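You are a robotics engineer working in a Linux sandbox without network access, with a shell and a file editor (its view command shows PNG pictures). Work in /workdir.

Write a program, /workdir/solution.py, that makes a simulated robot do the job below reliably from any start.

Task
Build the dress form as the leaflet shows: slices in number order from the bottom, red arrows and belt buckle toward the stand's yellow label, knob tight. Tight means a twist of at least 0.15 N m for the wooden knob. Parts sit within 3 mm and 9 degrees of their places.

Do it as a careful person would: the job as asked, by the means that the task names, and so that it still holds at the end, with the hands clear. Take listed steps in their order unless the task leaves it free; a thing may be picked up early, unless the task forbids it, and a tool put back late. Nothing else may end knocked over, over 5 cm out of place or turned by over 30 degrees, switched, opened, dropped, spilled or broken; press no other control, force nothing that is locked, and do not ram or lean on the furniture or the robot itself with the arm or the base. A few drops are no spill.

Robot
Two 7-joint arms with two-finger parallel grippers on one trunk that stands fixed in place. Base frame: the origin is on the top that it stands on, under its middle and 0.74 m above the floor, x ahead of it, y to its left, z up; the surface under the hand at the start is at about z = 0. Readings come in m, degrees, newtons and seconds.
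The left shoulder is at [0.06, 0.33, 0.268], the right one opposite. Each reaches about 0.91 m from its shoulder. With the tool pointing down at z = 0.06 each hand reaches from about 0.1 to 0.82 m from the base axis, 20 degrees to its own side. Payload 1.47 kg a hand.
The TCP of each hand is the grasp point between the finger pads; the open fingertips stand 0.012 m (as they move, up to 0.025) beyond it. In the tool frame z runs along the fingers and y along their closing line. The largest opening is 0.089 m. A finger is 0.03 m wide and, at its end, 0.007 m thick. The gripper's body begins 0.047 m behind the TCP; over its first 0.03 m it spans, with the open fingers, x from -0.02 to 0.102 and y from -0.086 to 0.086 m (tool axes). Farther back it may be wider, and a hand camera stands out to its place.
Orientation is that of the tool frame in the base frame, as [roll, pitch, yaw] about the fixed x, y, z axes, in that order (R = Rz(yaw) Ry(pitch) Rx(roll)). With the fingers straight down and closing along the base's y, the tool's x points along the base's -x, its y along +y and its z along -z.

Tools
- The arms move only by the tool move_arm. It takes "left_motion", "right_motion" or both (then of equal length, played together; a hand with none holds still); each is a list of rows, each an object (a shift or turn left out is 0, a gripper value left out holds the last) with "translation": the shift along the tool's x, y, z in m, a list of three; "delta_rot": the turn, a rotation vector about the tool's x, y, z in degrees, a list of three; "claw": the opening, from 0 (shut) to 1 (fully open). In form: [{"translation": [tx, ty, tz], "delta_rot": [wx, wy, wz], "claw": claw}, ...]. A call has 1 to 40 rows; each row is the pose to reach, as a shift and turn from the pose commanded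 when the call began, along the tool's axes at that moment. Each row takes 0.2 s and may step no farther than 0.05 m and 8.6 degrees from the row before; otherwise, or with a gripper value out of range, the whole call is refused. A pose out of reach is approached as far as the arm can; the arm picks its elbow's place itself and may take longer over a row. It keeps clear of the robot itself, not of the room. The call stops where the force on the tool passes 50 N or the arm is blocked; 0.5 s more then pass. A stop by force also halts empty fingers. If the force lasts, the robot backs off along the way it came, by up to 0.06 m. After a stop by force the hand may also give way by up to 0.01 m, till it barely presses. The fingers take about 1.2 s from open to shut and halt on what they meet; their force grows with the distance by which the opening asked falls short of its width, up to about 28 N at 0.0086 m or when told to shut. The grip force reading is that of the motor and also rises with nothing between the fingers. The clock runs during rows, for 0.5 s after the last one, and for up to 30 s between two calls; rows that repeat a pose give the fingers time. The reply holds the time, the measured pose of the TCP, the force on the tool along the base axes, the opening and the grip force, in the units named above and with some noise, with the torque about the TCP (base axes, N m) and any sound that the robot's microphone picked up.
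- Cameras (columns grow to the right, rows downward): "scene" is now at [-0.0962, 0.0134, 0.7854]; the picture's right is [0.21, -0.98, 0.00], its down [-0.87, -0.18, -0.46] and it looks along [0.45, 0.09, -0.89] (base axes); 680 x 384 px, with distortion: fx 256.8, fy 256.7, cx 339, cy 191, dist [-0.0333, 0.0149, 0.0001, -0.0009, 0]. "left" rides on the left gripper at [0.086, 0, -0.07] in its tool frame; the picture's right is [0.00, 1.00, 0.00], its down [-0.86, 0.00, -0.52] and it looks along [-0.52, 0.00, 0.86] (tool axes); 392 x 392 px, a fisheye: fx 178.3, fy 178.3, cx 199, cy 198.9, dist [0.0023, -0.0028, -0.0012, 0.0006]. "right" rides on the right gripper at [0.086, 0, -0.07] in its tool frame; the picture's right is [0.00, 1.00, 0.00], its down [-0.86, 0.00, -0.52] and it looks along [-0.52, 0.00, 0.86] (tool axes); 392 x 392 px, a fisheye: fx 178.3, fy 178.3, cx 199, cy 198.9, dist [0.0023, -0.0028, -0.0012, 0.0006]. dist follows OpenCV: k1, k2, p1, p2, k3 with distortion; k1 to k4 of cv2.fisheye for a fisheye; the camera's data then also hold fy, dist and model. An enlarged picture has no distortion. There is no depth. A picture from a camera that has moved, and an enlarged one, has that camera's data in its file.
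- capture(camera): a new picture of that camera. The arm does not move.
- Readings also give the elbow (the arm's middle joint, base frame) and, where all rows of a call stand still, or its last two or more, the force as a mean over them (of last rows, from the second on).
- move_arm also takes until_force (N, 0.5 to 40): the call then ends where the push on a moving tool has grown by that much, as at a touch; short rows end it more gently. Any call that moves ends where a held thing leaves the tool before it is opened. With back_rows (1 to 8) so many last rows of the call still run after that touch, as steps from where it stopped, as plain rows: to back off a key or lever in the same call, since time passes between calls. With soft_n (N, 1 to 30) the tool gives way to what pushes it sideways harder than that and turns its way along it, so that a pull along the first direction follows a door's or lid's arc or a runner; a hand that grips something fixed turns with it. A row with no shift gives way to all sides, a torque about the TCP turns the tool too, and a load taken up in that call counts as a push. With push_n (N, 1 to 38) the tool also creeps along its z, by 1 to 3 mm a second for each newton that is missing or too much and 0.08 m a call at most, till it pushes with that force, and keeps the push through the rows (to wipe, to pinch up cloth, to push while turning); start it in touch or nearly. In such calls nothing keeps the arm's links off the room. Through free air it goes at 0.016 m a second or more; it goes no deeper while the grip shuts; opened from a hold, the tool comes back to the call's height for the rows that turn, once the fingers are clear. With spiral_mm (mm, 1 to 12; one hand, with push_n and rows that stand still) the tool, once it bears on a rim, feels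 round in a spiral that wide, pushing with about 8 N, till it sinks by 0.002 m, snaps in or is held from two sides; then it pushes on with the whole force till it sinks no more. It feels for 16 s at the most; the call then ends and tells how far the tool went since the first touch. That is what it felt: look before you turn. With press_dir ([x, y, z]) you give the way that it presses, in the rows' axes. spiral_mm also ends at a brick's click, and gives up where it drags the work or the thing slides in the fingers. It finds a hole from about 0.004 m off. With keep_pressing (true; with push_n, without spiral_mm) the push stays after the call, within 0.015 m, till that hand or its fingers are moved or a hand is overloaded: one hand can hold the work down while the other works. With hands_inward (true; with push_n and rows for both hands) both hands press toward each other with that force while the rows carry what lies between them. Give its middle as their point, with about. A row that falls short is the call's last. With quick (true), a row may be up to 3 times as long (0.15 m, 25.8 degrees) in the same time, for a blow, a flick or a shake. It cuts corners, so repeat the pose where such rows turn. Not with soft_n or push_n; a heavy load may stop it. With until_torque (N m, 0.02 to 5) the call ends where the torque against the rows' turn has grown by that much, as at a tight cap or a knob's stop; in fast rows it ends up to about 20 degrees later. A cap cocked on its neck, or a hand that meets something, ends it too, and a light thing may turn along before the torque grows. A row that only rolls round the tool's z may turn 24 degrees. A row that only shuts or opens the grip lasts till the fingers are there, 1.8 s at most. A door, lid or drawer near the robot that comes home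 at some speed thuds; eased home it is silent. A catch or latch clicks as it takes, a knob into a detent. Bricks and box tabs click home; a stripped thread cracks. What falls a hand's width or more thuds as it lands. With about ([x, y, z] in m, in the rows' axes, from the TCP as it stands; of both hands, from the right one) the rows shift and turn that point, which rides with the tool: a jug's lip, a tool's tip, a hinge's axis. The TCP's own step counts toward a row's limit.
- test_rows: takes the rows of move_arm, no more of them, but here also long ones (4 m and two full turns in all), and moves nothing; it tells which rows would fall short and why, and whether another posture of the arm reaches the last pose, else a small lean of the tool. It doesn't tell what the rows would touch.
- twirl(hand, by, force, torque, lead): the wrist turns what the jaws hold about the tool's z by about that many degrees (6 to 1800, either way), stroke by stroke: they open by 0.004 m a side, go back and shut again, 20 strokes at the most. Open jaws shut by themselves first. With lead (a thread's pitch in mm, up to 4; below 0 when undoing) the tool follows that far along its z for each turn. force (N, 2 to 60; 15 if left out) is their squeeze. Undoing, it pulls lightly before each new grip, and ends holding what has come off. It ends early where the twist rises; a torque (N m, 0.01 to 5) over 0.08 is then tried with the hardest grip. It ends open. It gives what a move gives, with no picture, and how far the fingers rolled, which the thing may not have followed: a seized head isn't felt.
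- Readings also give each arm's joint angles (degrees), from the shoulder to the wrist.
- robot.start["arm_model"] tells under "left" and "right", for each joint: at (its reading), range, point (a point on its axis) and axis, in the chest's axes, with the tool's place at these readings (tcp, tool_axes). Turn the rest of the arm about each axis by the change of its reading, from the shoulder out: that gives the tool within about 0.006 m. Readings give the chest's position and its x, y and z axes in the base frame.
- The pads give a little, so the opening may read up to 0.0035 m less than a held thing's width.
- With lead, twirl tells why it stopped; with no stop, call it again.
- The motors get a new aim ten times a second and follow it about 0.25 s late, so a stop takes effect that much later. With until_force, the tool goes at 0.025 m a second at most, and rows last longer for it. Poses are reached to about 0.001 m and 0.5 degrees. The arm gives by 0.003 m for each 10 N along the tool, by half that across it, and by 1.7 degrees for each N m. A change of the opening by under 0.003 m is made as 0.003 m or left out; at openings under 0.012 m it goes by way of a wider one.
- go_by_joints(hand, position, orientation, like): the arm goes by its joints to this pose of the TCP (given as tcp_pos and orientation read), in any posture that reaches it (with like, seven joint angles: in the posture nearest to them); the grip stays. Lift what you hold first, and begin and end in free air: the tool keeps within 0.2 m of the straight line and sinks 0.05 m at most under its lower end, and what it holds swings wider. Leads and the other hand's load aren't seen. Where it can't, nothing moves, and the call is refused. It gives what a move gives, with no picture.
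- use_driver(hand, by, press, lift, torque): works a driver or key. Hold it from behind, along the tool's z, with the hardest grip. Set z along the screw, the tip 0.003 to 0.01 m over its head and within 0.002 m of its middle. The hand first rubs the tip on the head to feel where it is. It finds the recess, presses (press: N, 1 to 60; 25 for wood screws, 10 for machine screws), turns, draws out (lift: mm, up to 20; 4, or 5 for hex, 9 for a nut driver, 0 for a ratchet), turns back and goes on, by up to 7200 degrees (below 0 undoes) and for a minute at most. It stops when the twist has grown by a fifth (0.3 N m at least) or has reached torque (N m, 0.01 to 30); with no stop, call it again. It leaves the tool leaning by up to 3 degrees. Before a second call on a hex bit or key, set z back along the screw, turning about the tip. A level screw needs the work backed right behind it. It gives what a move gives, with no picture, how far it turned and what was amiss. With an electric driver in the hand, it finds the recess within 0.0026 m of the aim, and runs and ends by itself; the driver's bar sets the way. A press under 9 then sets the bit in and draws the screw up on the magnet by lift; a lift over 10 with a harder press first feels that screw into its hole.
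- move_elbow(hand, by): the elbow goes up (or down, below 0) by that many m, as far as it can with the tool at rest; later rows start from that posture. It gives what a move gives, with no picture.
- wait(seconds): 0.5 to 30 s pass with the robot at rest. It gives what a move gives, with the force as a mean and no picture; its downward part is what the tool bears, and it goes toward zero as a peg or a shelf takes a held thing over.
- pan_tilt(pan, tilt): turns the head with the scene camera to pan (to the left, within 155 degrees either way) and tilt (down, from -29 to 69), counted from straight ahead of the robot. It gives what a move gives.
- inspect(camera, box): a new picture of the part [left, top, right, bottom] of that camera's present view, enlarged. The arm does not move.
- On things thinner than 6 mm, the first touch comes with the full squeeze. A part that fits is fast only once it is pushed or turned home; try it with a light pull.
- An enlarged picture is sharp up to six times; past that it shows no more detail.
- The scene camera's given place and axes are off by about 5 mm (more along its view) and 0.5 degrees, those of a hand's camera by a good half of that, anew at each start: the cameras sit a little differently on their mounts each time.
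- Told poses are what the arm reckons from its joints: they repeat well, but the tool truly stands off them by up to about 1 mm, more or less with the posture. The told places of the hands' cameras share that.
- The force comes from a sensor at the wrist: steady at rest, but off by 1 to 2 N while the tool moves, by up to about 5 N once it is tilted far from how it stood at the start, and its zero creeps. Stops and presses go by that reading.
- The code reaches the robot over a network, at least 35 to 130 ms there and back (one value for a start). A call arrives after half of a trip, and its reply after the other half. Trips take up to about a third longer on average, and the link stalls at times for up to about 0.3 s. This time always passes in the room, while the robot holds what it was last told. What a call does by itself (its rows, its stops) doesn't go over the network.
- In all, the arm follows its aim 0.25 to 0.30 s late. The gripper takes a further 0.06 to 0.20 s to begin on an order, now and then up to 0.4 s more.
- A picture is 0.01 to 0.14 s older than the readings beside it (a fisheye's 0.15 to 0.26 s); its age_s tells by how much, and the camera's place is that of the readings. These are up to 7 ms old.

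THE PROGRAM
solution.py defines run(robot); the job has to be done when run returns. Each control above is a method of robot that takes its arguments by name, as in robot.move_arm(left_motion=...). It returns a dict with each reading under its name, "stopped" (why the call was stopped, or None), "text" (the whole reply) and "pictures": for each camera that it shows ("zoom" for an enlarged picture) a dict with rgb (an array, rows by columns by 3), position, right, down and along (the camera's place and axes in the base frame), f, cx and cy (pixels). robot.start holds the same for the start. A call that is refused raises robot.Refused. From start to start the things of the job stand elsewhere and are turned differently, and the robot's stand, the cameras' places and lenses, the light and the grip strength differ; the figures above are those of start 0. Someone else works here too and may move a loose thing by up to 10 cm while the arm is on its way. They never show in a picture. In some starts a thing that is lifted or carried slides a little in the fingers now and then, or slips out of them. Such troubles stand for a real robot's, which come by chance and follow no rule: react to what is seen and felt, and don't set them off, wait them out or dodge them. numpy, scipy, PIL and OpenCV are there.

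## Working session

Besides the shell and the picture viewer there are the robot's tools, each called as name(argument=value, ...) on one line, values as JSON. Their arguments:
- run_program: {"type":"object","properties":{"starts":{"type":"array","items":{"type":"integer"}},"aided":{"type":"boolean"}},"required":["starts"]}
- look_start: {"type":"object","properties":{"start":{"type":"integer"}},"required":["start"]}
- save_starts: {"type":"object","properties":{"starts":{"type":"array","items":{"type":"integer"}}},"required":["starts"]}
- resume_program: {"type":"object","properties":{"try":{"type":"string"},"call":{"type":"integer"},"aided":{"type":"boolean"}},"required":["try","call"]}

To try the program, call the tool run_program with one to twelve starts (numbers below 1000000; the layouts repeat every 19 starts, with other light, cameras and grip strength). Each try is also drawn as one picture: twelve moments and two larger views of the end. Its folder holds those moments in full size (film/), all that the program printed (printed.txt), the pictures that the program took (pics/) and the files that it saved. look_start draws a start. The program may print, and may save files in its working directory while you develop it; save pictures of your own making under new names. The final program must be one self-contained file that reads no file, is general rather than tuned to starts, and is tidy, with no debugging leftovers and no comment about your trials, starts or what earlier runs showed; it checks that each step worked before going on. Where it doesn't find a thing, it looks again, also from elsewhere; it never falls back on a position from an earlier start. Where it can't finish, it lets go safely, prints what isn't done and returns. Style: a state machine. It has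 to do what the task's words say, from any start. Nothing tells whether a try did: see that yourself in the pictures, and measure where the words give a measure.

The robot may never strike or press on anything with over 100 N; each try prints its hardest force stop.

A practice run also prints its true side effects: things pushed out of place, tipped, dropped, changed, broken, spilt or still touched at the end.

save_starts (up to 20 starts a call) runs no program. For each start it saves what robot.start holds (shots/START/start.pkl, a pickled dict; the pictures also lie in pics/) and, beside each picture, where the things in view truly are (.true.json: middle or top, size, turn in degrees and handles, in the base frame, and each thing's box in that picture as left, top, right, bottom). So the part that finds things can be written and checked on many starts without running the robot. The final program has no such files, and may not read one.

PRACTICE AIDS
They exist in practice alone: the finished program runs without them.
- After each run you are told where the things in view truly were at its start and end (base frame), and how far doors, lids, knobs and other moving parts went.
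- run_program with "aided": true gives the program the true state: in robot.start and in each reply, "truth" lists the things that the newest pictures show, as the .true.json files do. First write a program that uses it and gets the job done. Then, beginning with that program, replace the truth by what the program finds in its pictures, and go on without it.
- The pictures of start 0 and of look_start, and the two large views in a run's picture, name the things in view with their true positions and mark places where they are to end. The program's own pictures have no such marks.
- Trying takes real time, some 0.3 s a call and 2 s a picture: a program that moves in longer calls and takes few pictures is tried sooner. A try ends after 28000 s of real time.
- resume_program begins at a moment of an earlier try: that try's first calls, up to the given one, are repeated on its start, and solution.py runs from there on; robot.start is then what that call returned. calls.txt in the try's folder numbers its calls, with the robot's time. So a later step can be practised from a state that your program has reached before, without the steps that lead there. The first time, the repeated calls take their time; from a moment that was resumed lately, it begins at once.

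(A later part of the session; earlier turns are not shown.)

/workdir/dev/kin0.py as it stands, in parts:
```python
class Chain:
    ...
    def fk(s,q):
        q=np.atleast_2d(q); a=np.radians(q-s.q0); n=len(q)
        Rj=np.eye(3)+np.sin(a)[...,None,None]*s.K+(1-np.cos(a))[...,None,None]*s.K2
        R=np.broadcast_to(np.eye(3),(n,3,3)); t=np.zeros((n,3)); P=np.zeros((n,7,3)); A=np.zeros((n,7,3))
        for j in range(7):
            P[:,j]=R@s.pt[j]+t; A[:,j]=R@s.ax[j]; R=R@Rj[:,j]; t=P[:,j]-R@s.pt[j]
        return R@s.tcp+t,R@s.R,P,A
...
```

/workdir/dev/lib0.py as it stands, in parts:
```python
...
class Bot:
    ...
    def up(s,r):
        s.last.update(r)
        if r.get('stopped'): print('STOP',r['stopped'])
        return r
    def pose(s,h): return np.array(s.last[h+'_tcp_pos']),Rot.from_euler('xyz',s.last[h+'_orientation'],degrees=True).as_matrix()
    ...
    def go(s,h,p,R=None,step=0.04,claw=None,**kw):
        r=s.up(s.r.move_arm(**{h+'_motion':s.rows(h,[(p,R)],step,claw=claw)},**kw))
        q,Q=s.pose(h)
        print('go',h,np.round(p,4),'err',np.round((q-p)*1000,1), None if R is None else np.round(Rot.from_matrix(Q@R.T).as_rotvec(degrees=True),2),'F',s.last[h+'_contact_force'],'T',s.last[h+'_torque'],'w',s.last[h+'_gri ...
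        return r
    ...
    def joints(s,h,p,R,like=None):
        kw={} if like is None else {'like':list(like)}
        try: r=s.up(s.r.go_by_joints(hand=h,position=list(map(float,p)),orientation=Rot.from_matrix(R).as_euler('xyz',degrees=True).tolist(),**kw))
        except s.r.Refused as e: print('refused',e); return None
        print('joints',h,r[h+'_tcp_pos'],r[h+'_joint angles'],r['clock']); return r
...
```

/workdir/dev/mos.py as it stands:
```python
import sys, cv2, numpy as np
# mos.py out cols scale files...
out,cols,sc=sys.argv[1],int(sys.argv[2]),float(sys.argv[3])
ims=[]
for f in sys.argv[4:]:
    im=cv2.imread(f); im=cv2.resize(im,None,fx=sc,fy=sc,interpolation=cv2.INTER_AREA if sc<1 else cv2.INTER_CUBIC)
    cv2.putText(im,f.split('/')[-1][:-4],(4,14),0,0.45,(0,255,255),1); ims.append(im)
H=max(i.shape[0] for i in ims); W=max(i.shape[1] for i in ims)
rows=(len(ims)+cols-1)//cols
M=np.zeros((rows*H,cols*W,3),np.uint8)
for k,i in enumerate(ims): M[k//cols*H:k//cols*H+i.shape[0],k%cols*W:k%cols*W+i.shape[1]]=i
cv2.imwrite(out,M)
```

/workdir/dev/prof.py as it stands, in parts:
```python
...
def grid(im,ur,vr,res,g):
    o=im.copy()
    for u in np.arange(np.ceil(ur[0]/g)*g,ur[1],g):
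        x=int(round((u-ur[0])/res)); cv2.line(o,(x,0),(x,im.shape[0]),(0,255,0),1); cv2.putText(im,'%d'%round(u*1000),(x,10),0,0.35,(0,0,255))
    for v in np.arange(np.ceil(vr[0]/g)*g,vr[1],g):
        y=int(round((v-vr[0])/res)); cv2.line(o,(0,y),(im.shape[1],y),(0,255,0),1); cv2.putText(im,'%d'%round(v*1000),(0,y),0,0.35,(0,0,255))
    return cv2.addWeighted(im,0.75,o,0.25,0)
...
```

```bash
cd /workdir; cat > dev/g1.py <<'E'
import pickle, numpy as np, cv2, sys
sys.path.insert(0,'dev')
from prof import grid
np.set_printoptions(precision=3,suppress=True)
S=pickle.load(open('runs/003_start14/out.pkl','rb'))
def hit(p,u,v,z):
    d=p['along']+(u-p['cx'])/p['f']*p['right']+(v-p['cy'])/p['f']*p['down']; return p['position']+d*(z-p['position'][2])/d[2]
print('top L',hit(S[1],133/1.2,41/1.2,0.265),'top R',hit(S[2],(1581-816)/1.2,91/1.2,0.265))
print('bot L',hit(S[3],192/1.2,(881-462)/1.2,0.0),'bot R',hit(S[6],(1548-816)/1.2,109/1.2,0.0))
d=pickle.load(open('shots/14/start.pkl','rb')); p=d['pictures']['scene']
def ortho(p,z,xr,yr,res):
    X,Y=np.meshgrid(np.arange(xr[1],xr[0],-res),np.arange(yr[1],yr[0],-res),indexing='ij')
    P=np.stack([X,Y,0*X+z],-1)-p['position']; Z=P@p['along']; x=P@p['right']/Z; y=P@p['down']/Z; r2=x*x+y*y; k=1+p['dist'][0]*r2+p['dist'][1]*r2*r2
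    return cv2.remap(p['rgb'],(x*k*p['f']+p['cx']).astype('f4'),(y*k*p['f']+p['cy']).astype('f4'),cv2.INTER_CUBIC)[:,:,::-1].copy()
im=ortho(p,0.005,(-0.2,0.8),(-0.9,0.8),0.00125)
im=grid(im,(-0.8,0.9),(-0.8,0.2),0.00125,0.1); cv2.imwrite('view/a.png',im)
E
python3 dev/g1.py; python3 dev/mos.py view/b.png 2 1 $(ls runs/008_start14/film/*.png | sed -n '4p;12p'); ls runs/008_start14/film
```

```text
top L [0.691 0.223 0.265] top R [ 0.68  -0.206  0.265]
bot L [0.539 0.227 0.   ] bot R [ 0.527 -0.203  0.   ]
00_0s.png
01_7s.png
02_13s.png
03_13s.png
04_19s.png
05_24s.png
06_29s.png
07_34s.png
08_39s.png
09_39s.png
10_41s.png
11_41s.png
```

View /workdir/view/a.png

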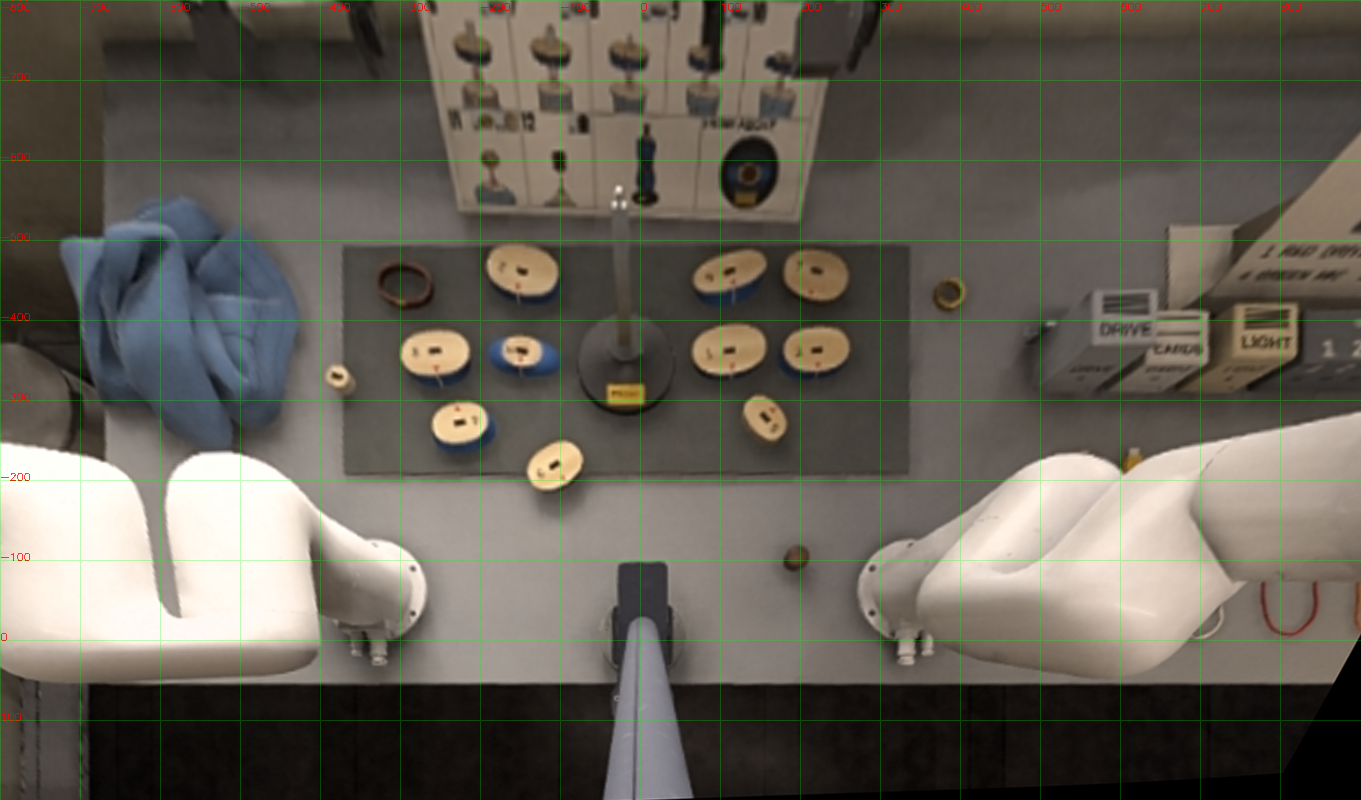

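View /workdir/runs/008_start14/film.png

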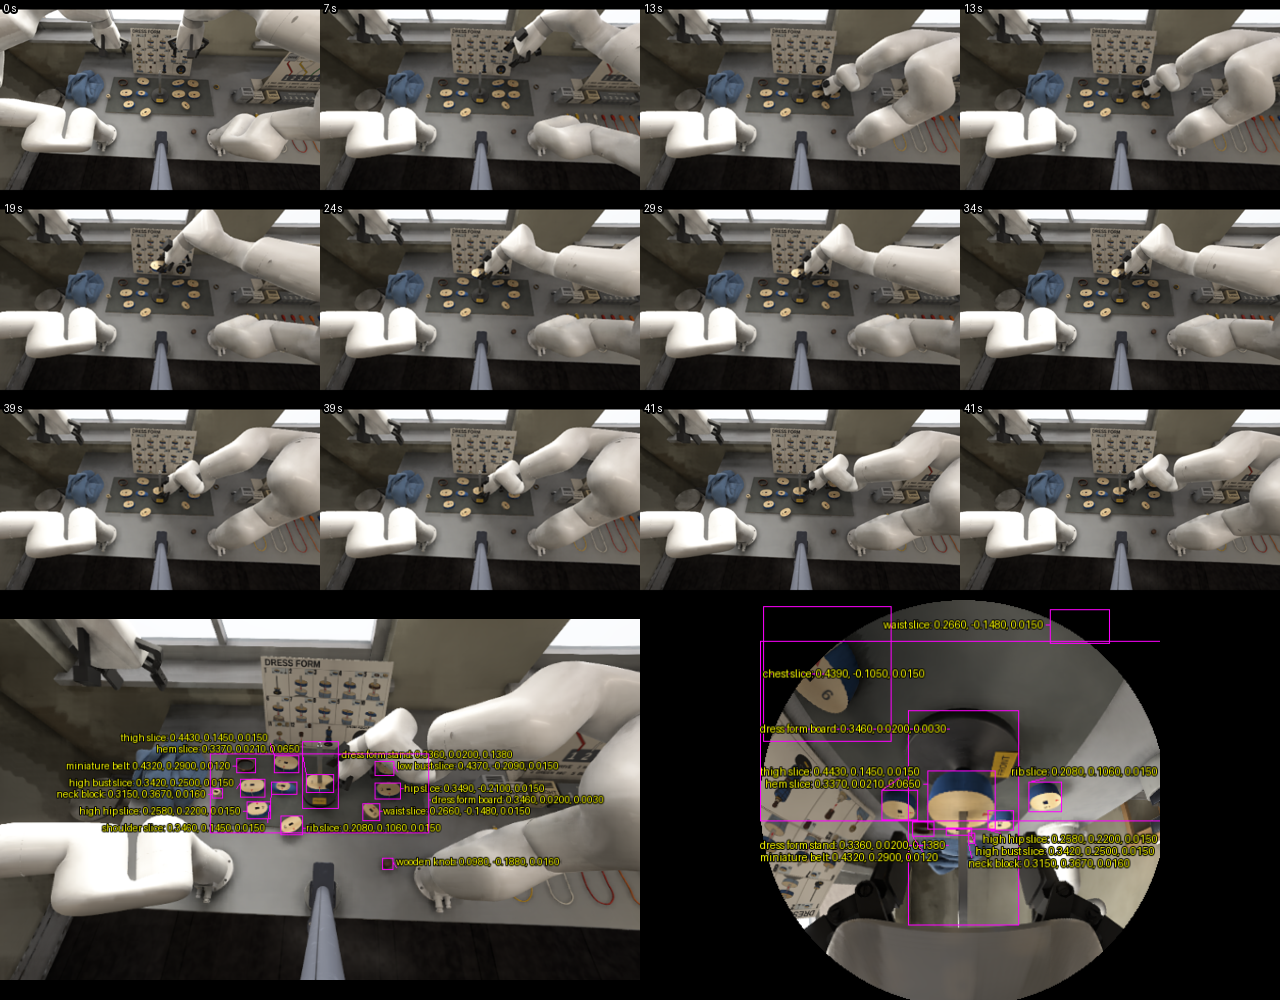

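```bash
cd /workdir; cat > dev/e6.py <<'E'
def run(robot):
    b=Bot(robot)
    for h in ('left','right'): b.go(h,b.pose(h)[0]*[1,1,0]+[0,0,0.42])
    b.up(robot.pan_tilt(pan=0,tilt=64))
    for q in ([0,0,0,90,0,90,0],[0,0,-60,90,0,90,0],[30,0,-90,90,0,90,0],[-30,0,-30,90,0,90,0],[-60,0,0,90,0,90,0],[-90,0,30,90,0,90,0]):
        for h in ('left','right'):
            c=Chain(robot.start['arm_model'][h],np.array(robot.start['chest position']))
            p,R,_,_=c.fk(q); b.joints(h,p[0],R[0],like=q)
        b.up(robot.capture(camera='scene'))
E
cat dev/lib0.py dev/kin0.py dev/e6.py > solution.py
```

```text
(no output)
```

run_program(starts=[10], aided=true)

```text
start 10: the program ran to its end; ended at 32 s after 21 calls; force stops 0; side effects: none; picture: runs/010_start10/film.png
truly, at the start (base frame, m): dress form stand middle [0.286, -0.08, 0.138], turned -90.0 degrees; hem slice middle [0.298, -0.205, 0.015], turned -81.0 degrees; thigh slice middle [0.393, 0.045, 0.015], turned -104.0 degrees; hip slice middle [0.299, -0.31, 0.015], turned -85.0 degrees; high hip slice middle [0.149, 0.13, 0.014], turned 82.0 degrees; waist slice middle [0.185, -0.303, 0.015], turned -66.0 degrees; rib slice middle [0.158, 0.013, 0.015], turned 165.0 degrees; low bust slice middle [0.387, -0.309, 0.015], turned -104.0 degrees; high bust slice middle [0.292, 0.15, 0.015], turned -85.0 degrees; chest slice middle [0.389, -0.205, 0.015], turned -72.0 degrees; shoulder slice middle [0.296, 0.045, 0.015], turned -97.0 degrees; miniature belt middle [0.39, 0.15, 0.012], turned -98.0 degrees; neck block middle [0.331, 0.261, 0.016], turned -59.0 degrees; miniature choker middle [0.249, -0.479, 0.005], turned 163.0 degrees; wooden knob middle [0.38, -0.419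, 0.022], turned 82.0 degrees; dress form leaflet middle [0.569, -0.097, 0.133], turned -92.0 degrees
truly, at the end (base frame, m): dress form stand middle [0.286, -0.08, 0.138], turned -90.0 degrees; hem slice middle [0.298, -0.205, 0.015], turned -81.0 degrees; thigh slice middle [0.393, 0.045, 0.015], turned -104.0 degrees; hip slice middle [0.299, -0.31, 0.015], turned -85.0 degrees; high hip slice middle [0.149, 0.13, 0.014], turned 82.0 degrees; waist slice middle [0.185, -0.303, 0.015], turned -66.0 degrees; rib slice middle [0.158, 0.013, 0.015], turned 165.0 degrees; low bust slice middle [0.387, -0.309, 0.015], turned -104.0 degrees; high bust slice middle [0.292, 0.15, 0.015], turned -85.0 degrees; chest slice middle [0.389, -0.205, 0.015], turned -72.0 degrees; shoulder slice middle [0.296, 0.045, 0.015], turned -97.0 degrees; miniature belt middle [0.39, 0.15, 0.012], turned -98.0 degrees; neck block middle [0.331, 0.261, 0.016], turned -59.0 degrees; miniature choker middle [0.249, -0.479, 0.005], turned 163.0 degrees; wooden knob middle [0.38, -0.419, 0.022], turned 82.0 degrees; wiring chart middle [0.4, -0.96, 0.172], turned -90.0 degrees
go left [0.3862 0.0637 0.42  ] err [-0.4  0.3 -0.5] None F [0.1, -0.1, -0.1] T [0.01, 0.01, 0.0] w 0.0887 0.0 q [36.2, -8.7, 2.6, 94.8, 0.5, 93.8, -141.1]
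go right [ 0.3523 -0.3003  0.42  ] err [-0.1  0.7  1.1] None F [-0.1, 0.1, 0.2] T [-0.02, -0.01, 0.0] w 0.0887 0.0 q [74.1, -47.4, -35.2, 112.1, -26.5, 107.7, -140.1]
joints left [0.5311, 0.3304, 0.391] [11.4, 0.1, -11.3, 90.0, -0.2, 90.0, 0.3] 6.8
joints right [0.5313, -0.33, 0.3912] [7.2, -0.1, -7.2, 90.2, -0.2, 89.7, 0.0] 10.3
joints left [0.2967, 0.7375, 0.3908] [-20.0, -0.1, -39.9, 90.3, 0.1, 89.7, 0.1] 12.9
joints right [0.2946, -0.7389, 0.3913] [-23.7, 0.1, -36.5, 90.0, 0.2, 90.0, -0.5] 14.9
joints left [0.296, 0.7374, 0.391] [27.0, -2.9, -84.8, 90.3, -2.6, 89.8, 2.2] 17.6
joints right [0.2954, -0.7378, 0.3907] [-18.3, -0.3, -41.7, 90.5, 0.0, 89.6, -0.1] 19.6
joints left [0.2955, 0.7379, 0.3912] [26.3, -1.4, -85.4, 90.2, -1.2, 89.9, 0.9] 21.6
joints right [0.2955, -0.7383, 0.3919] [-18.4, 0.0, -41.7, 90.0, 0.2, 90.0, -0.2] 22.7
joints left [0.2955, 0.7378, 0.3911] [26.2, -2.1, -84.6, 90.3, -1.9, 89.8, 1.5] 25.3
joints right [0.2955, -0.7383, 0.3918] [-18.4, 0.0, -41.7, 90.0, 0.2, 90.0, -0.2] 26.9
joints left [0.2955, 0.7378, 0.3911] [26.2, -2.1, -84.6, 90.3, -1.9, 89.8, 1.5] 30.0
joints right [0.2955, -0.7383, 0.3918] [-18.4, 0.0, -41.7, 90.0, 0.2, 90.0, -0.2] 32.2
```

```bash
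cd /workdir; d=$(ls -d runs/* | tail -1); ls $d/pics/*scene.png; python3 dev/mos.py view/a.png 2 1 $(ls $d/pics/*scene.png | tail -6)
```

```text
runs/010_start10/pics/000_scene.png
runs/010_start10/pics/007_scene.png
runs/010_start10/pics/010_scene.png
runs/010_start10/pics/013_scene.png
runs/010_start10/pics/016_scene.png
runs/010_start10/pics/019_scene.png
runs/010_start10/pics/023_scene.png
```

View /workdir/view/a.png

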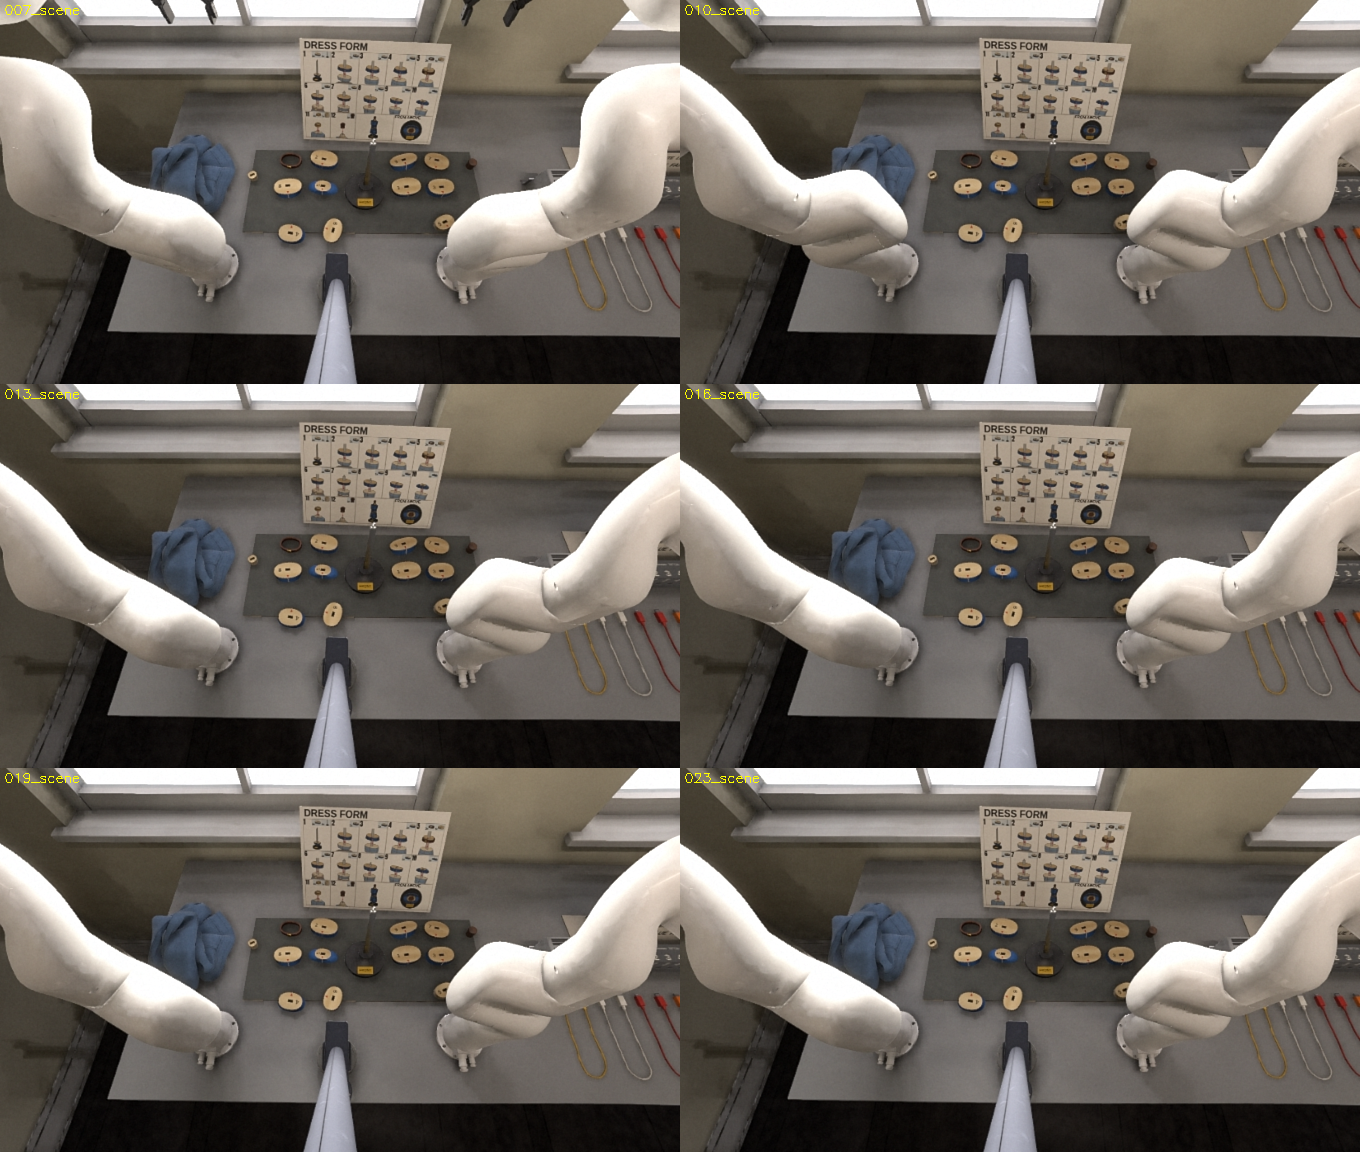

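```bash
cd /workdir; mkdir -p src; cat > src/a_head.py <<'E'
"""Builds the dress form of the leaflet: slices, belt, neck, choker and knob on the stand's post.

Lengths are in metres and angles in degrees. A pose is a 4 x 4 matrix. A part's frame has its
origin under the middle of its hole, z up, and its arrow or buckle toward -y.
"""
from dataclasses import dataclass

import cv2
import numpy as np
from scipy import ndimage
from scipy.optimize import least_squares, linear_sum_assignment
from scipy.spatial.transform import Rotation

# ---------------------------------------------------------------------------------- poses

UP = np.array([0.0, 0.0, 1.0])
norm = np.linalg.norm
inv = np.linalg.inv


def turn(axis, degrees):
    return Rotation.from_euler(axis, degrees, degrees=True).as_matrix()


def frame(position=(0, 0, 0), rotation=np.eye(3)):
    pose = np.eye(4)
    pose[:3, :3], pose[:3, 3] = rotation, position
    return pose


def level(position, yaw):
    return frame(position, turn("z", yaw))


def twist(vector):
    """The pose of a shift (three values) and a rotation vector in radians (three more)."""
    return frame(vector[:3], Rotation.from_rotvec(vector[3:6]).as_matrix())


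def rotation_vector(pose):
    return Rotation.from_matrix(pose[..., :3, :3]).as_rotvec()


def carry(pose, points):
    return np.asarray(points, float) @ pose[:3, :3].T + pose[:3, 3]


def shifted(pose, offset):
    return frame(offset) @ pose


def at_height(pose, z):
    return shifted(pose, UP * (z - pose[2, 3]))


def between(start, end, share):
    swing = Rotation.from_rotvec(share * rotation_vector(inv(start) @ end)).as_matrix()
    return frame(start[:3, 3] + share * (end - start)[:3, 3], start[:3, :3] @ swing)


def distance(a, b):
    return norm((a - b)[:3, 3])


def angle(a, b):
    return np.degrees(norm(rotation_vector(inv(a) @ b)))


def yaw_of(pose):
    return np.degrees(np.arctan2(pose[1, 0] - pose[0, 1], pose[0, 0] + pose[1, 1]))


def tilt_of(pose):
    return np.degrees(np.arccos(np.clip(pose[2, 2], -1, 1)))


def wrap(degrees, period=360):
    return (degrees + period / 2) % period - period / 2


def hand_axes(heading, lean):
    """Fingers down, the camera toward `heading`, and the wrist leaning to the camera's side."""
    return turn("z", heading) @ turn("y", lean) @ np.diag([1.0, -1.0, -1.0])


E
cat > src/e_room.py <<'E'
# ---------------------------------------------------------------------------------- keeping clear

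OPEN = 0.089
FINGER_HALF_WIDTH = 0.015
TRAVEL_HEIGHT = 0.38


def fingertip(opening):
    """How far the fingertips stand beyond the TCP; they advance as they close."""
    return np.interp(opening, [0.025, 0.04, 0.055, 0.07, OPEN], [0.0248, 0.0238, 0.0217, 0.018, 0.012])


def hand_balls(*openings):
    """Balls (x, y, z, radius) in the tool frame that outline the hand at these openings."""
    balls = [(0.094, 0, -0.084, 0.018), (0.06, 0, -0.11, 0.012), (-0.044, 0, -0.103, 0.02),
             (0, 0, -0.15, 0.045), (0, 0, -0.19, 0.05), (0, 0, -0.25, 0.055)]
    for side in (-1, 1):
        balls += [(0.101, side * 0.013, -0.0665, 0.002), (0.113, side * 0.013, -0.087, 0.002),
                  (-0.057, side * 0.018, -0.085, 0.002), (-0.057, side * 0.018, -0.122, 0.002),
                  (0.005, side * 0.024, -0.075, 0.03), (0.003, side * 0.02, -0.115, 0.037)]
        for opening in openings:
            tip, inner = fingertip(opening), opening / 2
            balls += [(x, side * (inner + y), tip - z, 0.0005) for y in (0, 0.007)
                      for x in (-FINGER_HALF_WIDTH, 0, FINGER_HALF_WIDTH) for z in (0, 0.015, 0.03)]
            balls += [(0, side * (inner + 0.007), tip - 0.019, 0.009),
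                      (0, side * (inner + 0.01), tip - 0.046, 0.015),
                      (0, side * (inner + 0.031), tip - 0.075, 0.015)]
    return np.array(balls, float)


class Room:
    """What the arms must not touch: upright prisms with rounded ends, and convex solids."""

    def __init__(self):
        self.prisms = []
        self.solids = []
        self.add_solid([(UP, (0, 0, 0))])
        self.add_prism((0, 0), 0.055, 0.05)
        self.add_prism((-0.01, 0), 0.045, 1.0)
        for y in (-0.33, 0.33):
            self.add_prism((0.06, y), 0.068, 0.2)
            self.add_prism((0.06, y), 0.105, 0.36, bottom=0.16)

    def add_prism(self, middle, radius, top, bottom=-1.0, yaw=0.0, half_length=0.0):
        along = np.radians(yaw)
        self.prisms.append((*middle[:2], np.cos(along), np.sin(along), half_length, radius, bottom, top))

    def add_solid(self, faces):
        """Each face is an outward normal and a point on the face."""
        normals = np.array([np.divide(normal, norm(normal)) for normal, _ in faces])
        self.solids.append((normals, (normals * [point for _, point in faces]).sum(1)))

    def gap(self, points, radii):
        """The smallest gap left by balls with these middles (..., balls, 3)."""
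        x, y, cos, sin, half_length, radius, bottom, top = np.array(self.prisms).T
        dx, dy, z = points[..., 0, None] - x, points[..., 1, None] - y, points[..., 2, None]
        beside = np.hypot(np.maximum(abs(dx * cos + dy * sin) - half_length, 0), dy * cos - dx * sin) - radius
        beyond = np.maximum(z - top, bottom - z)
        gaps = np.where((beside > 0) & (beyond > 0), np.hypot(beside, beyond), np.maximum(beside, beyond)).min(-1)
        for normals, offsets in self.solids:
            gaps = np.minimum(gaps, (points @ normals.T - offsets).max(-1))
        return (gaps - radii).min(-1)

    def hand_gap(self, pose, balls):
        return self.gap(carry(pose, balls[:, :3]), balls[:, 3])


class Chain:
    """The kinematics of one arm, for many postures at once."""

    LINK_RADII = np.array([0.09, 0.07, 0.07, 0.07, 0.065, 0.06])

    def __init__(self, model, chest):
        self.rest = np.array(model["at"])
        self.low, self.high = np.array(model["range"]).T
        self.points = carry(chest, model["point"])
        axes = np.array(model["axis"]) @ chest[:3, :3].T
        self.axes = axes / norm(axes, axis=1)[:, None]
        self.tool = chest @ frame(model["tcp"], Rotation.from_matrix(np.transpose(model["tool_axes"])).as_matrix())
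        self.shoulder = self.points[0]
        self.side = np.sign(self.shoulder[1])
        self.skew = np.array([np.cross(np.eye(3), axis) for axis in self.axes])

    def forward(self, postures):
        """The tool's pose, and a point and the axis of each joint."""
        turned = np.radians(postures - self.rest)[..., None, None]
        joints = np.eye(3) + np.sin(turned) * self.skew + (1 - np.cos(turned)) * (self.skew @ self.skew)
        moved = np.tile(np.eye(4), (len(postures), 1, 1))
        points, axes = np.zeros((2, len(postures), 7, 3))
        for j in range(7):
            points[:, j] = moved[:, :3, :3] @ self.points[j] + moved[:, :3, 3]
            axes[:, j] = moved[:, :3, :3] @ self.axes[j]
            moved[:, :3, :3] = moved[:, :3, :3] @ joints[:, j]
            moved[:, :3, 3] = points[:, j] - moved[:, :3, :3] @ self.points[j]
        return moved @ self.tool, points, axes

    def solve(self, pose, postures):
        """The postures nearest to the given ones that reach the pose, and which of them do."""
        for _ in range(25):
            tools, points, axes = self.forward(postures)
            miss = np.hstack([pose[:3, 3] - tools[:, :3, 3], 0.25 * rotation_vector(pose @ inv(tools))])
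            if abs(miss).max() < 2e-4:
                break
            slopes = np.concatenate([np.cross(axes, tools[:, None, :3, 3] - points), 0.25 * axes], 2)
            square = slopes.transpose(0, 2, 1) @ slopes + 1e-4 * np.eye(6)
            step = (slopes @ np.linalg.solve(square, miss[..., None]))[..., 0]
            postures = postures + np.degrees(step) / np.maximum(1, abs(step).max(1) / 0.4)[:, None]
        return postures, norm(miss, axis=1) < 1e-3

    def bearing(self, position):
        """The direction of a place as seen from the shoulder."""
        return np.degrees(np.arctan2(position[1] - self.shoulder[1], position[0] - self.shoulder[0]))

    def postures(self, pose):
        bearing = -self.side * self.bearing(carry(pose, (0, 0, -0.15)))
        heading = -self.side * np.degrees(np.arctan2(pose[1, 0], pose[0, 0]))
        seeds = [(bearing + swivel, lift, -0.7 * swivel, 110, 0, 80, wrap(bearing - heading))
                 for swivel in range(-75, 76, 15) for lift in (-30, 30)]
        postures, reached = self.solve(pose, np.array(seeds, float))
        postures[:, ::2] = wrap(postures[:, ::2])
        return postures[reached]

    def slack(self, postures):
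        """Degrees left to the nearest joint limit or to a stretched wrist."""
        to_limit = np.minimum(postures - self.low, self.high - postures).min(-1)
        return np.minimum(to_limit, postures[..., 5])

    def links(self, postures):
        """Middles of balls along the elbow and forearm; LINK_RADII are their radii."""
        _, points, axes = self.forward(postures)
        forearm = -self.side * axes[:, 4]
        return np.stack([points[:, 3]] + [points[:, 4] - back * forearm for back in (0.32, 0.24, 0.16, 0.08, 0)], 1)

    def rate(self, postures, path, room):
        """How well each posture can follow the path of poses from its first one; -inf if it cannot."""
        slack, gap, elbow = np.full((3, len(postures)), np.inf)
        for last, pose in zip(path[:1] + path, path):
            steps = 1 + int(distance(last, pose) / 0.06 + angle(last, pose) / 20)
            for step in range(1, steps + 1):
                postures, reached = self.solve(between(last, pose, step / steps), postures)
                links = self.links(postures)
                slack = np.minimum(slack, np.where(reached, self.slack(postures), -1))
                gap = np.minimum(gap, room.gap(links, self.LINK_RADII))
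                elbow = np.minimum(elbow, links[:, 0, 2])
        score = elbow + 0.006 * np.minimum(slack, 25) + np.minimum(gap, 0.03)
        return np.where((slack > 6) & (gap > 0) & (elbow > 0.38), score, -np.inf)


E
cat > src/f_arm.py <<'E'
# ---------------------------------------------------------------------------------- the robot

class Trouble(Exception):
    """A step did not work out; the state machine decides how to go on."""


class Eye:
    """One camera. `correction` takes its told pose to its true one."""

    def __init__(self, robot, name):
        self.robot, self.name = robot, name
        self.lens = robot.start["pictures"][name]
        self.correction = np.eye(4)

    def pixels(self, rays):
        """Where directions in the camera's frame fall in its whole picture."""
        k, off_axis = self.lens["dist"], np.maximum(np.hypot(rays[:, 0], rays[:, 1]), 1e-9)
        if self.lens["model"] == "fisheye":
            bent = np.arctan2(off_axis, rays[:, 2])
        else:
            bent = off_axis / np.maximum(rays[:, 2], 1e-3)
        bent = bent * (1 + k[0] * bent ** 2 + k[1] * bent ** 4)
        return rays[:, :2] * (self.lens["f"] * bent / off_axis)[:, None] + (self.lens["cx"], self.lens["cy"])

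    def zoom(self, told, points):
        """An enlarged picture that holds the points, taken from the told pose of the camera."""
        height, width = self.lens["rgb"].shape[:2]
        pixels = self.pixels(carry(inv(told @ self.correction), points))
        low = np.clip(pixels.min(0), 0, (width - 20, height - 20))
        high = np.clip(pixels.max(0), low + 20, (width, height))
        reply = self.robot.inspect(camera=self.name, box=[int(round(v)) for v in (*low, *high)])
        return View(reply["pictures"]["zoom"], self.correction)


class Arm:
    """One arm with its hand and camera. `aim` follows the pose that the robot was last told."""

    def __init__(self, robot, name):
        self.robot, self.name = robot, name
        start = robot.start
        self.readings = start
        chest = frame(start["chest position"], Rotation.from_matrix(np.transpose(start["chest axes"])).as_matrix())
        self.chain = Chain(start["arm_model"][name], chest)
        self.eye = Eye(robot, name)
        self.mount = inv(self.pose) @ camera_pose(start["pictures"][name])
        self.aim = self.pose
        self.calibrated = False
        self.parked = False

    def read(self, key):
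        return np.array(self.readings[f"{self.name}_{key}"], float)

    @property
    def pose(self):
        return frame(self.read("tcp_pos"), turn("xyz", self.read("orientation")))

    @property
    def opening(self):
        return float(self.read("gripper_width"))

    @property
    def posture(self):
        return self.read("joint angles")[None]

    @property
    def lens_in_hand(self):
        return self.mount @ self.eye.correction

    def rows(self, path, step):
        rows, last = [], self.aim
        for pose in path:
            count = max(1, int(np.ceil(max(distance(last, pose) / step, angle(last, pose) / 6))))
            for k in range(1, count + 1):
                row = inv(self.aim) @ between(last, pose, k / count)
                rows.append({"translation": row[:3, 3].tolist(),
                             "delta_rot": np.degrees(rotation_vector(row)).tolist()})
            last = pose
        return rows

    def move(self, *path, step=0.035, opening=None, settle=False, **options):
        """Goes along the poses; gives the reason if the robot stopped on the way."""
        rows = self.rows(path, step)
        if opening is not None:
            rows[0]["claw"] = float(np.clip(opening / OPEN, 0, 1))
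        if settle:
            rows += [dict(rows[-1]), dict(rows[-1])]
        self.parked = False
        self.readings = self.robot.move_arm(**{f"{self.name}_motion": rows}, **options)
        stopped, start, end = self.readings["stopped"], self.aim, path[-1]
        if "soft_n" in options or "push_n" in options:
            self.aim = self.pose
        elif stopped and len(path) == 1 and distance(start, end) > 1e-4:
            way = (end - start)[:3, 3]
            self.aim = between(start, end, (self.pose - start)[:3, 3] @ way / (way @ way))
        else:
            self.aim = end
        if distance(self.aim, self.pose) > 0.004 or angle(self.aim, self.pose) > 2:
            self.aim = self.pose
        return stopped

    def go(self, *path, **options):
        """A move through free air, which has to arrive."""
        stopped = self.move(*path, **options)
        if stopped or distance(self.pose, path[-1]) > 0.004 or angle(self.pose, path[-1]) > 2:
            raise Trouble(f"the {self.name} hand did not arrive ({stopped or 'out of reach'})")

    def set_opening(self, opening):
        self.readings = self.robot.move_arm(**{f"{self.name}_motion": [{"claw": float(min(opening / OPEN, 1))}]})

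    def rise(self):
        if self.aim[2, 3] < TRAVEL_HEIGHT - 0.005:
            self.go(at_height(self.aim, TRAVEL_HEIGHT))

    def swing(self, pose, posture):
        """Goes by the joints from one high pose to another."""
        self.parked = False
        euler = Rotation.from_matrix(pose[:3, :3]).as_euler("xyz", degrees=True)
        try:
            self.readings = self.robot.go_by_joints(hand=self.name, position=pose[:3, 3].tolist(),
                                                    orientation=euler.tolist(), like=posture.tolist())
        except self.robot.Refused as refusal:
            raise Trouble(f"the {self.name} arm cannot go there: {refusal}") from None
        self.aim = pose
        if self.readings["stopped"] or distance(self.pose, pose) > 0.004:
            self.aim = self.pose
            raise Trouble(f"the {self.name} arm was held up ({self.readings['stopped']})")

    def plan(self, path, room):
        """(Score, posture) for coming down from travel height and following the path, or None."""
        path = [at_height(path[0], max(TRAVEL_HEIGHT, path[0][2, 3]))] + list(path)
        postures = self.chain.postures(path[0])
        if len(postures):
            scores = self.chain.rate(postures, path, room) - 1e-4 * abs(postures - self.posture).max(1)
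            if np.isfinite(scores.max()):
                return scores.max(), postures[scores.argmax()]
        return None

    def can_follow(self, path, room):
        """Whether the arm can go on along the path as it stands."""
        return np.isfinite(self.chain.rate(self.posture, [self.aim] + list(path), room)[0])

    def look(self, points):
        return self.eye.zoom(self.pose @ self.mount, points)


E
cat > dev/k2.py <<'E'
exec(open('src/a_head.py').read()); exec(open('src/e_room.py').read())
import pickle
np.set_printoptions(precision=3,suppress=True,linewidth=150)
d=pickle.load(open('shots/14/start.pkl','rb'))
for h in ('right','left'):
    c=Chain(d['arm_model'][h],frame(d['chest position']))
    for P in ((0.25,0.58,0.42),(0.2,0.64,0.42)):
        T=frame((P[0],c.side*P[1],P[2]),hand_axes(c.side*90,0))
        q=c.postures(T); q=q[np.argsort(q[:,0])][::3]
        for a in q: print(h,a.round(),c.links(a[None])[0][[0,1,-1]].ravel())
E
python3 dev/k2.py
```

```text
right [-124.  -45.   39.  110.   28.  107.    4.] [ 0.187 -0.199  0.503  0.223 -0.198  0.576  0.245 -0.504  0.667]
right [-102.  -36.   30.  111.   18.  100.   16.] [ 0.115 -0.203  0.532  0.14  -0.205  0.609  0.229 -0.507  0.667]
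right [-87. -32.  22. 112.  12.  98.  24.] [ 0.073 -0.216  0.543  0.092 -0.22   0.621  0.22  -0.51   0.667]
right [-65. -29.   8. 112.   4.  97.  32.] [ 0.027 -0.24   0.55   0.039 -0.248  0.629  0.209 -0.516  0.667]
right [-40. -29.  -8. 112.  -4.  97.  42.] [-0.018 -0.274  0.55  -0.014 -0.287  0.629  0.199 -0.523  0.667]
right [-19. -32. -22. 112. -12.  98.  51.] [-0.054 -0.313  0.543 -0.054 -0.332  0.621  0.191 -0.532  0.667]
right [ -3. -36. -30. 111. -18. 100.  58.] [-0.077 -0.349  0.532 -0.082 -0.374  0.609  0.186 -0.54   0.667]
right [ 18. -45. -39. 110. -28. 107.  70.] [-0.1   -0.417  0.503 -0.111 -0.452  0.576  0.178 -0.554  0.667]
right [-138.  -41.   43.  106.   27.  104.   -6.] [ 0.205 -0.248  0.515  0.24  -0.256  0.587  0.208 -0.564  0.667]
right [-117.  -31.   34.  108.   17.   99.    6.] [ 0.138 -0.241  0.541  0.161 -0.25   0.618  0.193 -0.564  0.667]
right [-100.  -27.   24.  108.   11.   97.   13.] [ 0.097 -0.246  0.551  0.114 -0.256  0.63   0.183 -0.566  0.667]
right [-79. -24.   9. 108.   4.  96.  20.] [ 0.054 -0.258  0.557  0.064 -0.27   0.636  0.174 -0.569  0.667]
right [-53. -24.  -9. 108.  -4.  96.  28.] [ 0.01  -0.278  0.557  0.012 -0.293  0.636  0.164 -0.573  0.667]
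right [-31. -27. -24. 108. -11.  97.  36.] [-0.028 -0.302  0.551 -0.031 -0.321  0.63   0.155 -0.578  0.667]
right [-15. -31. -34. 108. -17.  99.  43.] [-0.058 -0.33   0.541 -0.067 -0.353  0.618  0.148 -0.584  0.667]
right [  7. -41. -43. 106. -27. 104.  55.] [-0.098 -0.385  0.515 -0.115 -0.417  0.587  0.138 -0.596  0.667]
left [-124.  -45.   39.  110.   28.  107.    4.] [0.187 0.199 0.503 0.223 0.198 0.576 0.245 0.504 0.667]
left [-102.  -36.   30.  111.   18.  100.   16.] [0.115 0.203 0.532 0.14  0.205 0.609 0.229 0.507 0.667]
left [-87. -32.  22. 112.  11.  98.  24.] [0.073 0.216 0.543 0.092 0.22  0.621 0.219 0.51  0.667]
left [-65. -29.   8. 112.   4.  97.  32.] [0.027 0.239 0.55  0.039 0.248 0.629 0.209 0.516 0.667]
left [-40. -29.  -8. 112.  -4.  97.  42.] [-0.018  0.274  0.55  -0.014  0.287  0.629  0.199  0.524  0.667]
left [-19. -32. -22. 112. -12.  98.  51.] [-0.054  0.313  0.543 -0.054  0.332  0.621  0.191  0.532  0.667]
left [ -3. -36. -30. 111. -18. 100.  58.] [-0.077  0.349  0.532 -0.082  0.374  0.609  0.185  0.54   0.667]
left [ 18. -45. -39. 110. -28. 107.  70.] [-0.1    0.417  0.503 -0.111  0.452  0.576  0.178  0.554  0.667]
left [-138.  -41.   43.  106.   27.  104.   -6.] [0.205 0.248 0.514 0.24  0.256 0.587 0.208 0.564 0.667]
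left [-117.  -31.   34.  108.   17.   99.    6.] [0.138 0.241 0.541 0.161 0.25  0.618 0.192 0.564 0.667]
left [-100.  -27.   24.  108.   11.   97.   13.] [0.097 0.246 0.551 0.114 0.256 0.63  0.183 0.566 0.667]
left [-79. -24.   9. 108.   4.  96.  20.] [0.054 0.257 0.557 0.064 0.27  0.636 0.174 0.569 0.667]
left [-53. -24.  -9. 108.  -4.  96.  28.] [0.009 0.277 0.557 0.012 0.293 0.636 0.164 0.573 0.667]
left [-31. -27. -24. 108. -11.  97.  36.] [-0.028  0.302  0.551 -0.031  0.321  0.63   0.155  0.578  0.667]
left [-15. -31. -34. 108. -17.  99.  43.] [-0.058  0.33   0.541 -0.067  0.353  0.618  0.148  0.584  0.667]
left [  7. -41. -43. 106. -27. 104.  55.] [-0.098  0.385  0.514 -0.115  0.417  0.587  0.138  0.596  0.667]
```

```bash
cd /workdir; python3 - <<'E'
import re
p='src/a_head.py'; s=open(p).read()
s=s.replace('''def yaw_of(pose):''','''def stations(path, step=0.05, degrees=15):
    """The path's poses, with others in between so that none is far from the next."""
    poses = [path[0]]
    for last, pose in zip(path, path[1:]):
        count = max(1, int(np.ceil(max(distance(last, pose) / step, angle(last, pose) / degrees))))
        poses += [between(last, pose, k / count) for k in range(1, count + 1)]
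    return poses


def yaw_of(pose):''')
open(p,'w').write(s)
p='src/e_room.py'; s=open(p).read()
a=s.index('        for last, pose in zip(path[:1]'); b=s.index('        score = elbow')
s=s[:a]+'''        for pose in stations(path, 0.07, 20):
            postures, reached = self.solve(pose, postures)
            links = self.links(postures)
            slack = np.minimum(slack, np.where(reached, self.slack(postures), -1))
            gap = np.minimum(gap, room.gap(links, self.LINK_RADII))
            elbow = np.minimum(elbow, links[:, 0, 2])
'''+s[b:]
s=s.replace('''    def hand_gap(self, pose, balls):
        return self.gap(carry(pose, balls[:, :3]), balls[:, 3])
''','''    def hand_gap(self, path, balls):
        """The smallest gap that the hand leaves on its way along the poses."""
        return self.gap(np.array([carry(pose, balls[:, :3]) for pose in stations(path, 0.04, 6)]), balls[:, 3]).min()
''')
open(p,'w').write(s)
p='src/f_arm.py'; s=open(p).read()
a=s.index('        rows, last = [], self.aim'); b=s.index('    def move(')
s=s[:a]+'''        relative = [inv(self.aim) @ pose for pose in stations([self.aim, *path], step, 6)[1:]]
        return [{"translation": row[:3, 3].tolist(), "delta_rot": np.degrees(rotation_vector(row)).tolist()}
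                for row in relative]

'''+s[b:]
open(p,'w').write(s)
E
cat > src/c_view.py <<'E'
def camera_pose(picture):
    axes = np.transpose([picture["right"], picture["down"], picture["along"]])
    return frame(picture["position"], Rotation.from_matrix(axes).as_matrix())
class View:
    def __init__(self, picture, correction=np.eye(4)):
        self.picture=picture
E
cat > dev/col.py <<'E'
import pickle
def truth_room(T,skip=None):
    room=Room(); S=np.array(T['dress form stand']['centre'])
    room.add_prism(S,0.062,0.03); room.add_prism(S,0.02,0.06); room.add_prism(S,0.025,0.28)
    room.add_solid([((-0.866,0,0.5),(S[0]+0.16,0,0)),(UP,(0,0,0.27))])
    for sg in (-1,1): room.add_solid([((0,-sg*1.2,1),(0,S[1]+sg*0.44,0)),(UP,(0,0,0.3))])
    for n,t in T.items():
        if any(k in n for k in('slice','belt','neck','choker','knob')) and n!=skip:
            a,b=t['size'][:2]; room.add_prism(t['centre'],b/2,t['foot_top_z'][1],yaw=t['yaw'],half_length=(a-b)/2)
    return room
def park(arm):
    arm.rise(); side=arm.chain.side
    arm.swing(frame((0.2,side*0.64,0.42),hand_axes(side*90,0)),np.array([15,-45,-45,106,-31,107,60.]))
def reach(arm,T,room):
    balls=hand_balls(OPEN)
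    if room.hand_gap([T],balls)<0.008: return False
    if arm.aim[2,3]<0.3 and room.hand_gap([arm.aim,T],balls)>0.008 and angle(arm.aim,T)<170 and arm.can_follow([T],room):
        try: arm.go(T,settle=True); return True
        except Trouble as e: print(e)
    pl=arm.plan([T],room)
    if pl is None: return False
    arm.rise(); arm.swing(at_height(T,max(TRAVEL_HEIGHT,T[2,3])),pl[1]); arm.go(T,settle=True)
    return True
def lookpose(arm,P,head,lean,d):
    R=hand_axes(head,lean); return frame(P-R@carry(arm.mount,(0,0,d)),R)
def cube(c,r,z0,z1): return np.array([(c[0]+r*np.cos(a),c[1]+r*np.sin(a),z) for a in np.arange(12)*np.pi/6 for z in (z0,z1)])
def run(robot):
    T={t['name']:t for t in robot.start['truth']}; shots=[]
    arms={h:Arm(robot,h) for h in('left','right')}
    for a in arms.values(): a.rise()
    for a in arms.values(): park(a)
    robot.pan_tilt(pan=0,tilt=64)
    r=robot.capture(camera='scene'); T.update({t['name']:t for t in r['truth']})
    shots.append(dict(r['pictures']['scene'],tag='whole',cam='scene'))
    eye=Eye(robot,'scene'); told=camera_pose(r['pictures']['scene'])
    S=np.array(T['dress form stand']['centre'])
    for x in (0.14,0.40):
        for y in (-0.32,0,0.32):
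            v=eye.zoom(told,[(x+dx,S[1]+y+dy,0.01) for dx in(-0.16,0.16) for dy in (-0.2,0.2)]); shots.append(dict(v.picture,tag='tile',cam='scene'))
    room=truth_room(T)
    for h,arm in arms.items() if VIEWS else ():
        names=[n for n in T if any(k in n for k in('slice','belt','neck','choker','knob')) and (T[n]['centre'][1]>S[1])==(h=='left')]
        names.sort(key=lambda n:T[n]['centre'][0])
        for n in names+['dress form stand']:
            t=T[n]; P=np.array([*t['centre'][:2],t['foot_top_z'][1]]); br=arm.chain.bearing(P); k=0
            if 'stand' in n:
                for head,lean,d,z in ((arm.chain.side*90,35,0.2,0.04),(180,10,0.2,0.04),(arm.chain.side*135,20,0.2,0.04),(arm.chain.side*90,35,0.2,0.26),(arm.chain.side*90,0,0.17,0.26),(arm.chain.side*20,0,0.17,0.26),(arm.chain.side*90,50,0.19,0.26)):
                    P[2]=z
                    if reach(arm,lookpose(arm,P,head,lean,d),room):
                        v=arm.look(cube(P,0.065,0,0.06) if z<0.1 else cube(P,0.015,0.24,0.272)); shots.append(dict(v.picture,tag='foot' if z<0.1 else 'post',cam=h,mount=arm.mount))
                continue
            for head,lean in ((-80,0),(0,-20),(80,0),(130,25),(-130,25),(40,25),(-40,25),(0,0)):
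                if k<VIEWS and reach(arm,lookpose(arm,P,br+head,lean,0.155),room):
                    k+=1; v=arm.look(cube(P,t['size'][0]/2+0.008,*t['foot_top_z'])); shots.append(dict(v.picture,tag=n,cam=h,mount=arm.mount))
            print(h,n,k,arm.readings['clock'])
        park(arm)
    pickle.dump((T,shots),open('shots.pkl','wb'))
E
(cat src/a_head.py src/c_view.py src/e_room.py src/f_arm.py dev/col.py; echo "VIEWS=4") > solution.py
```

```text
(no output)
```

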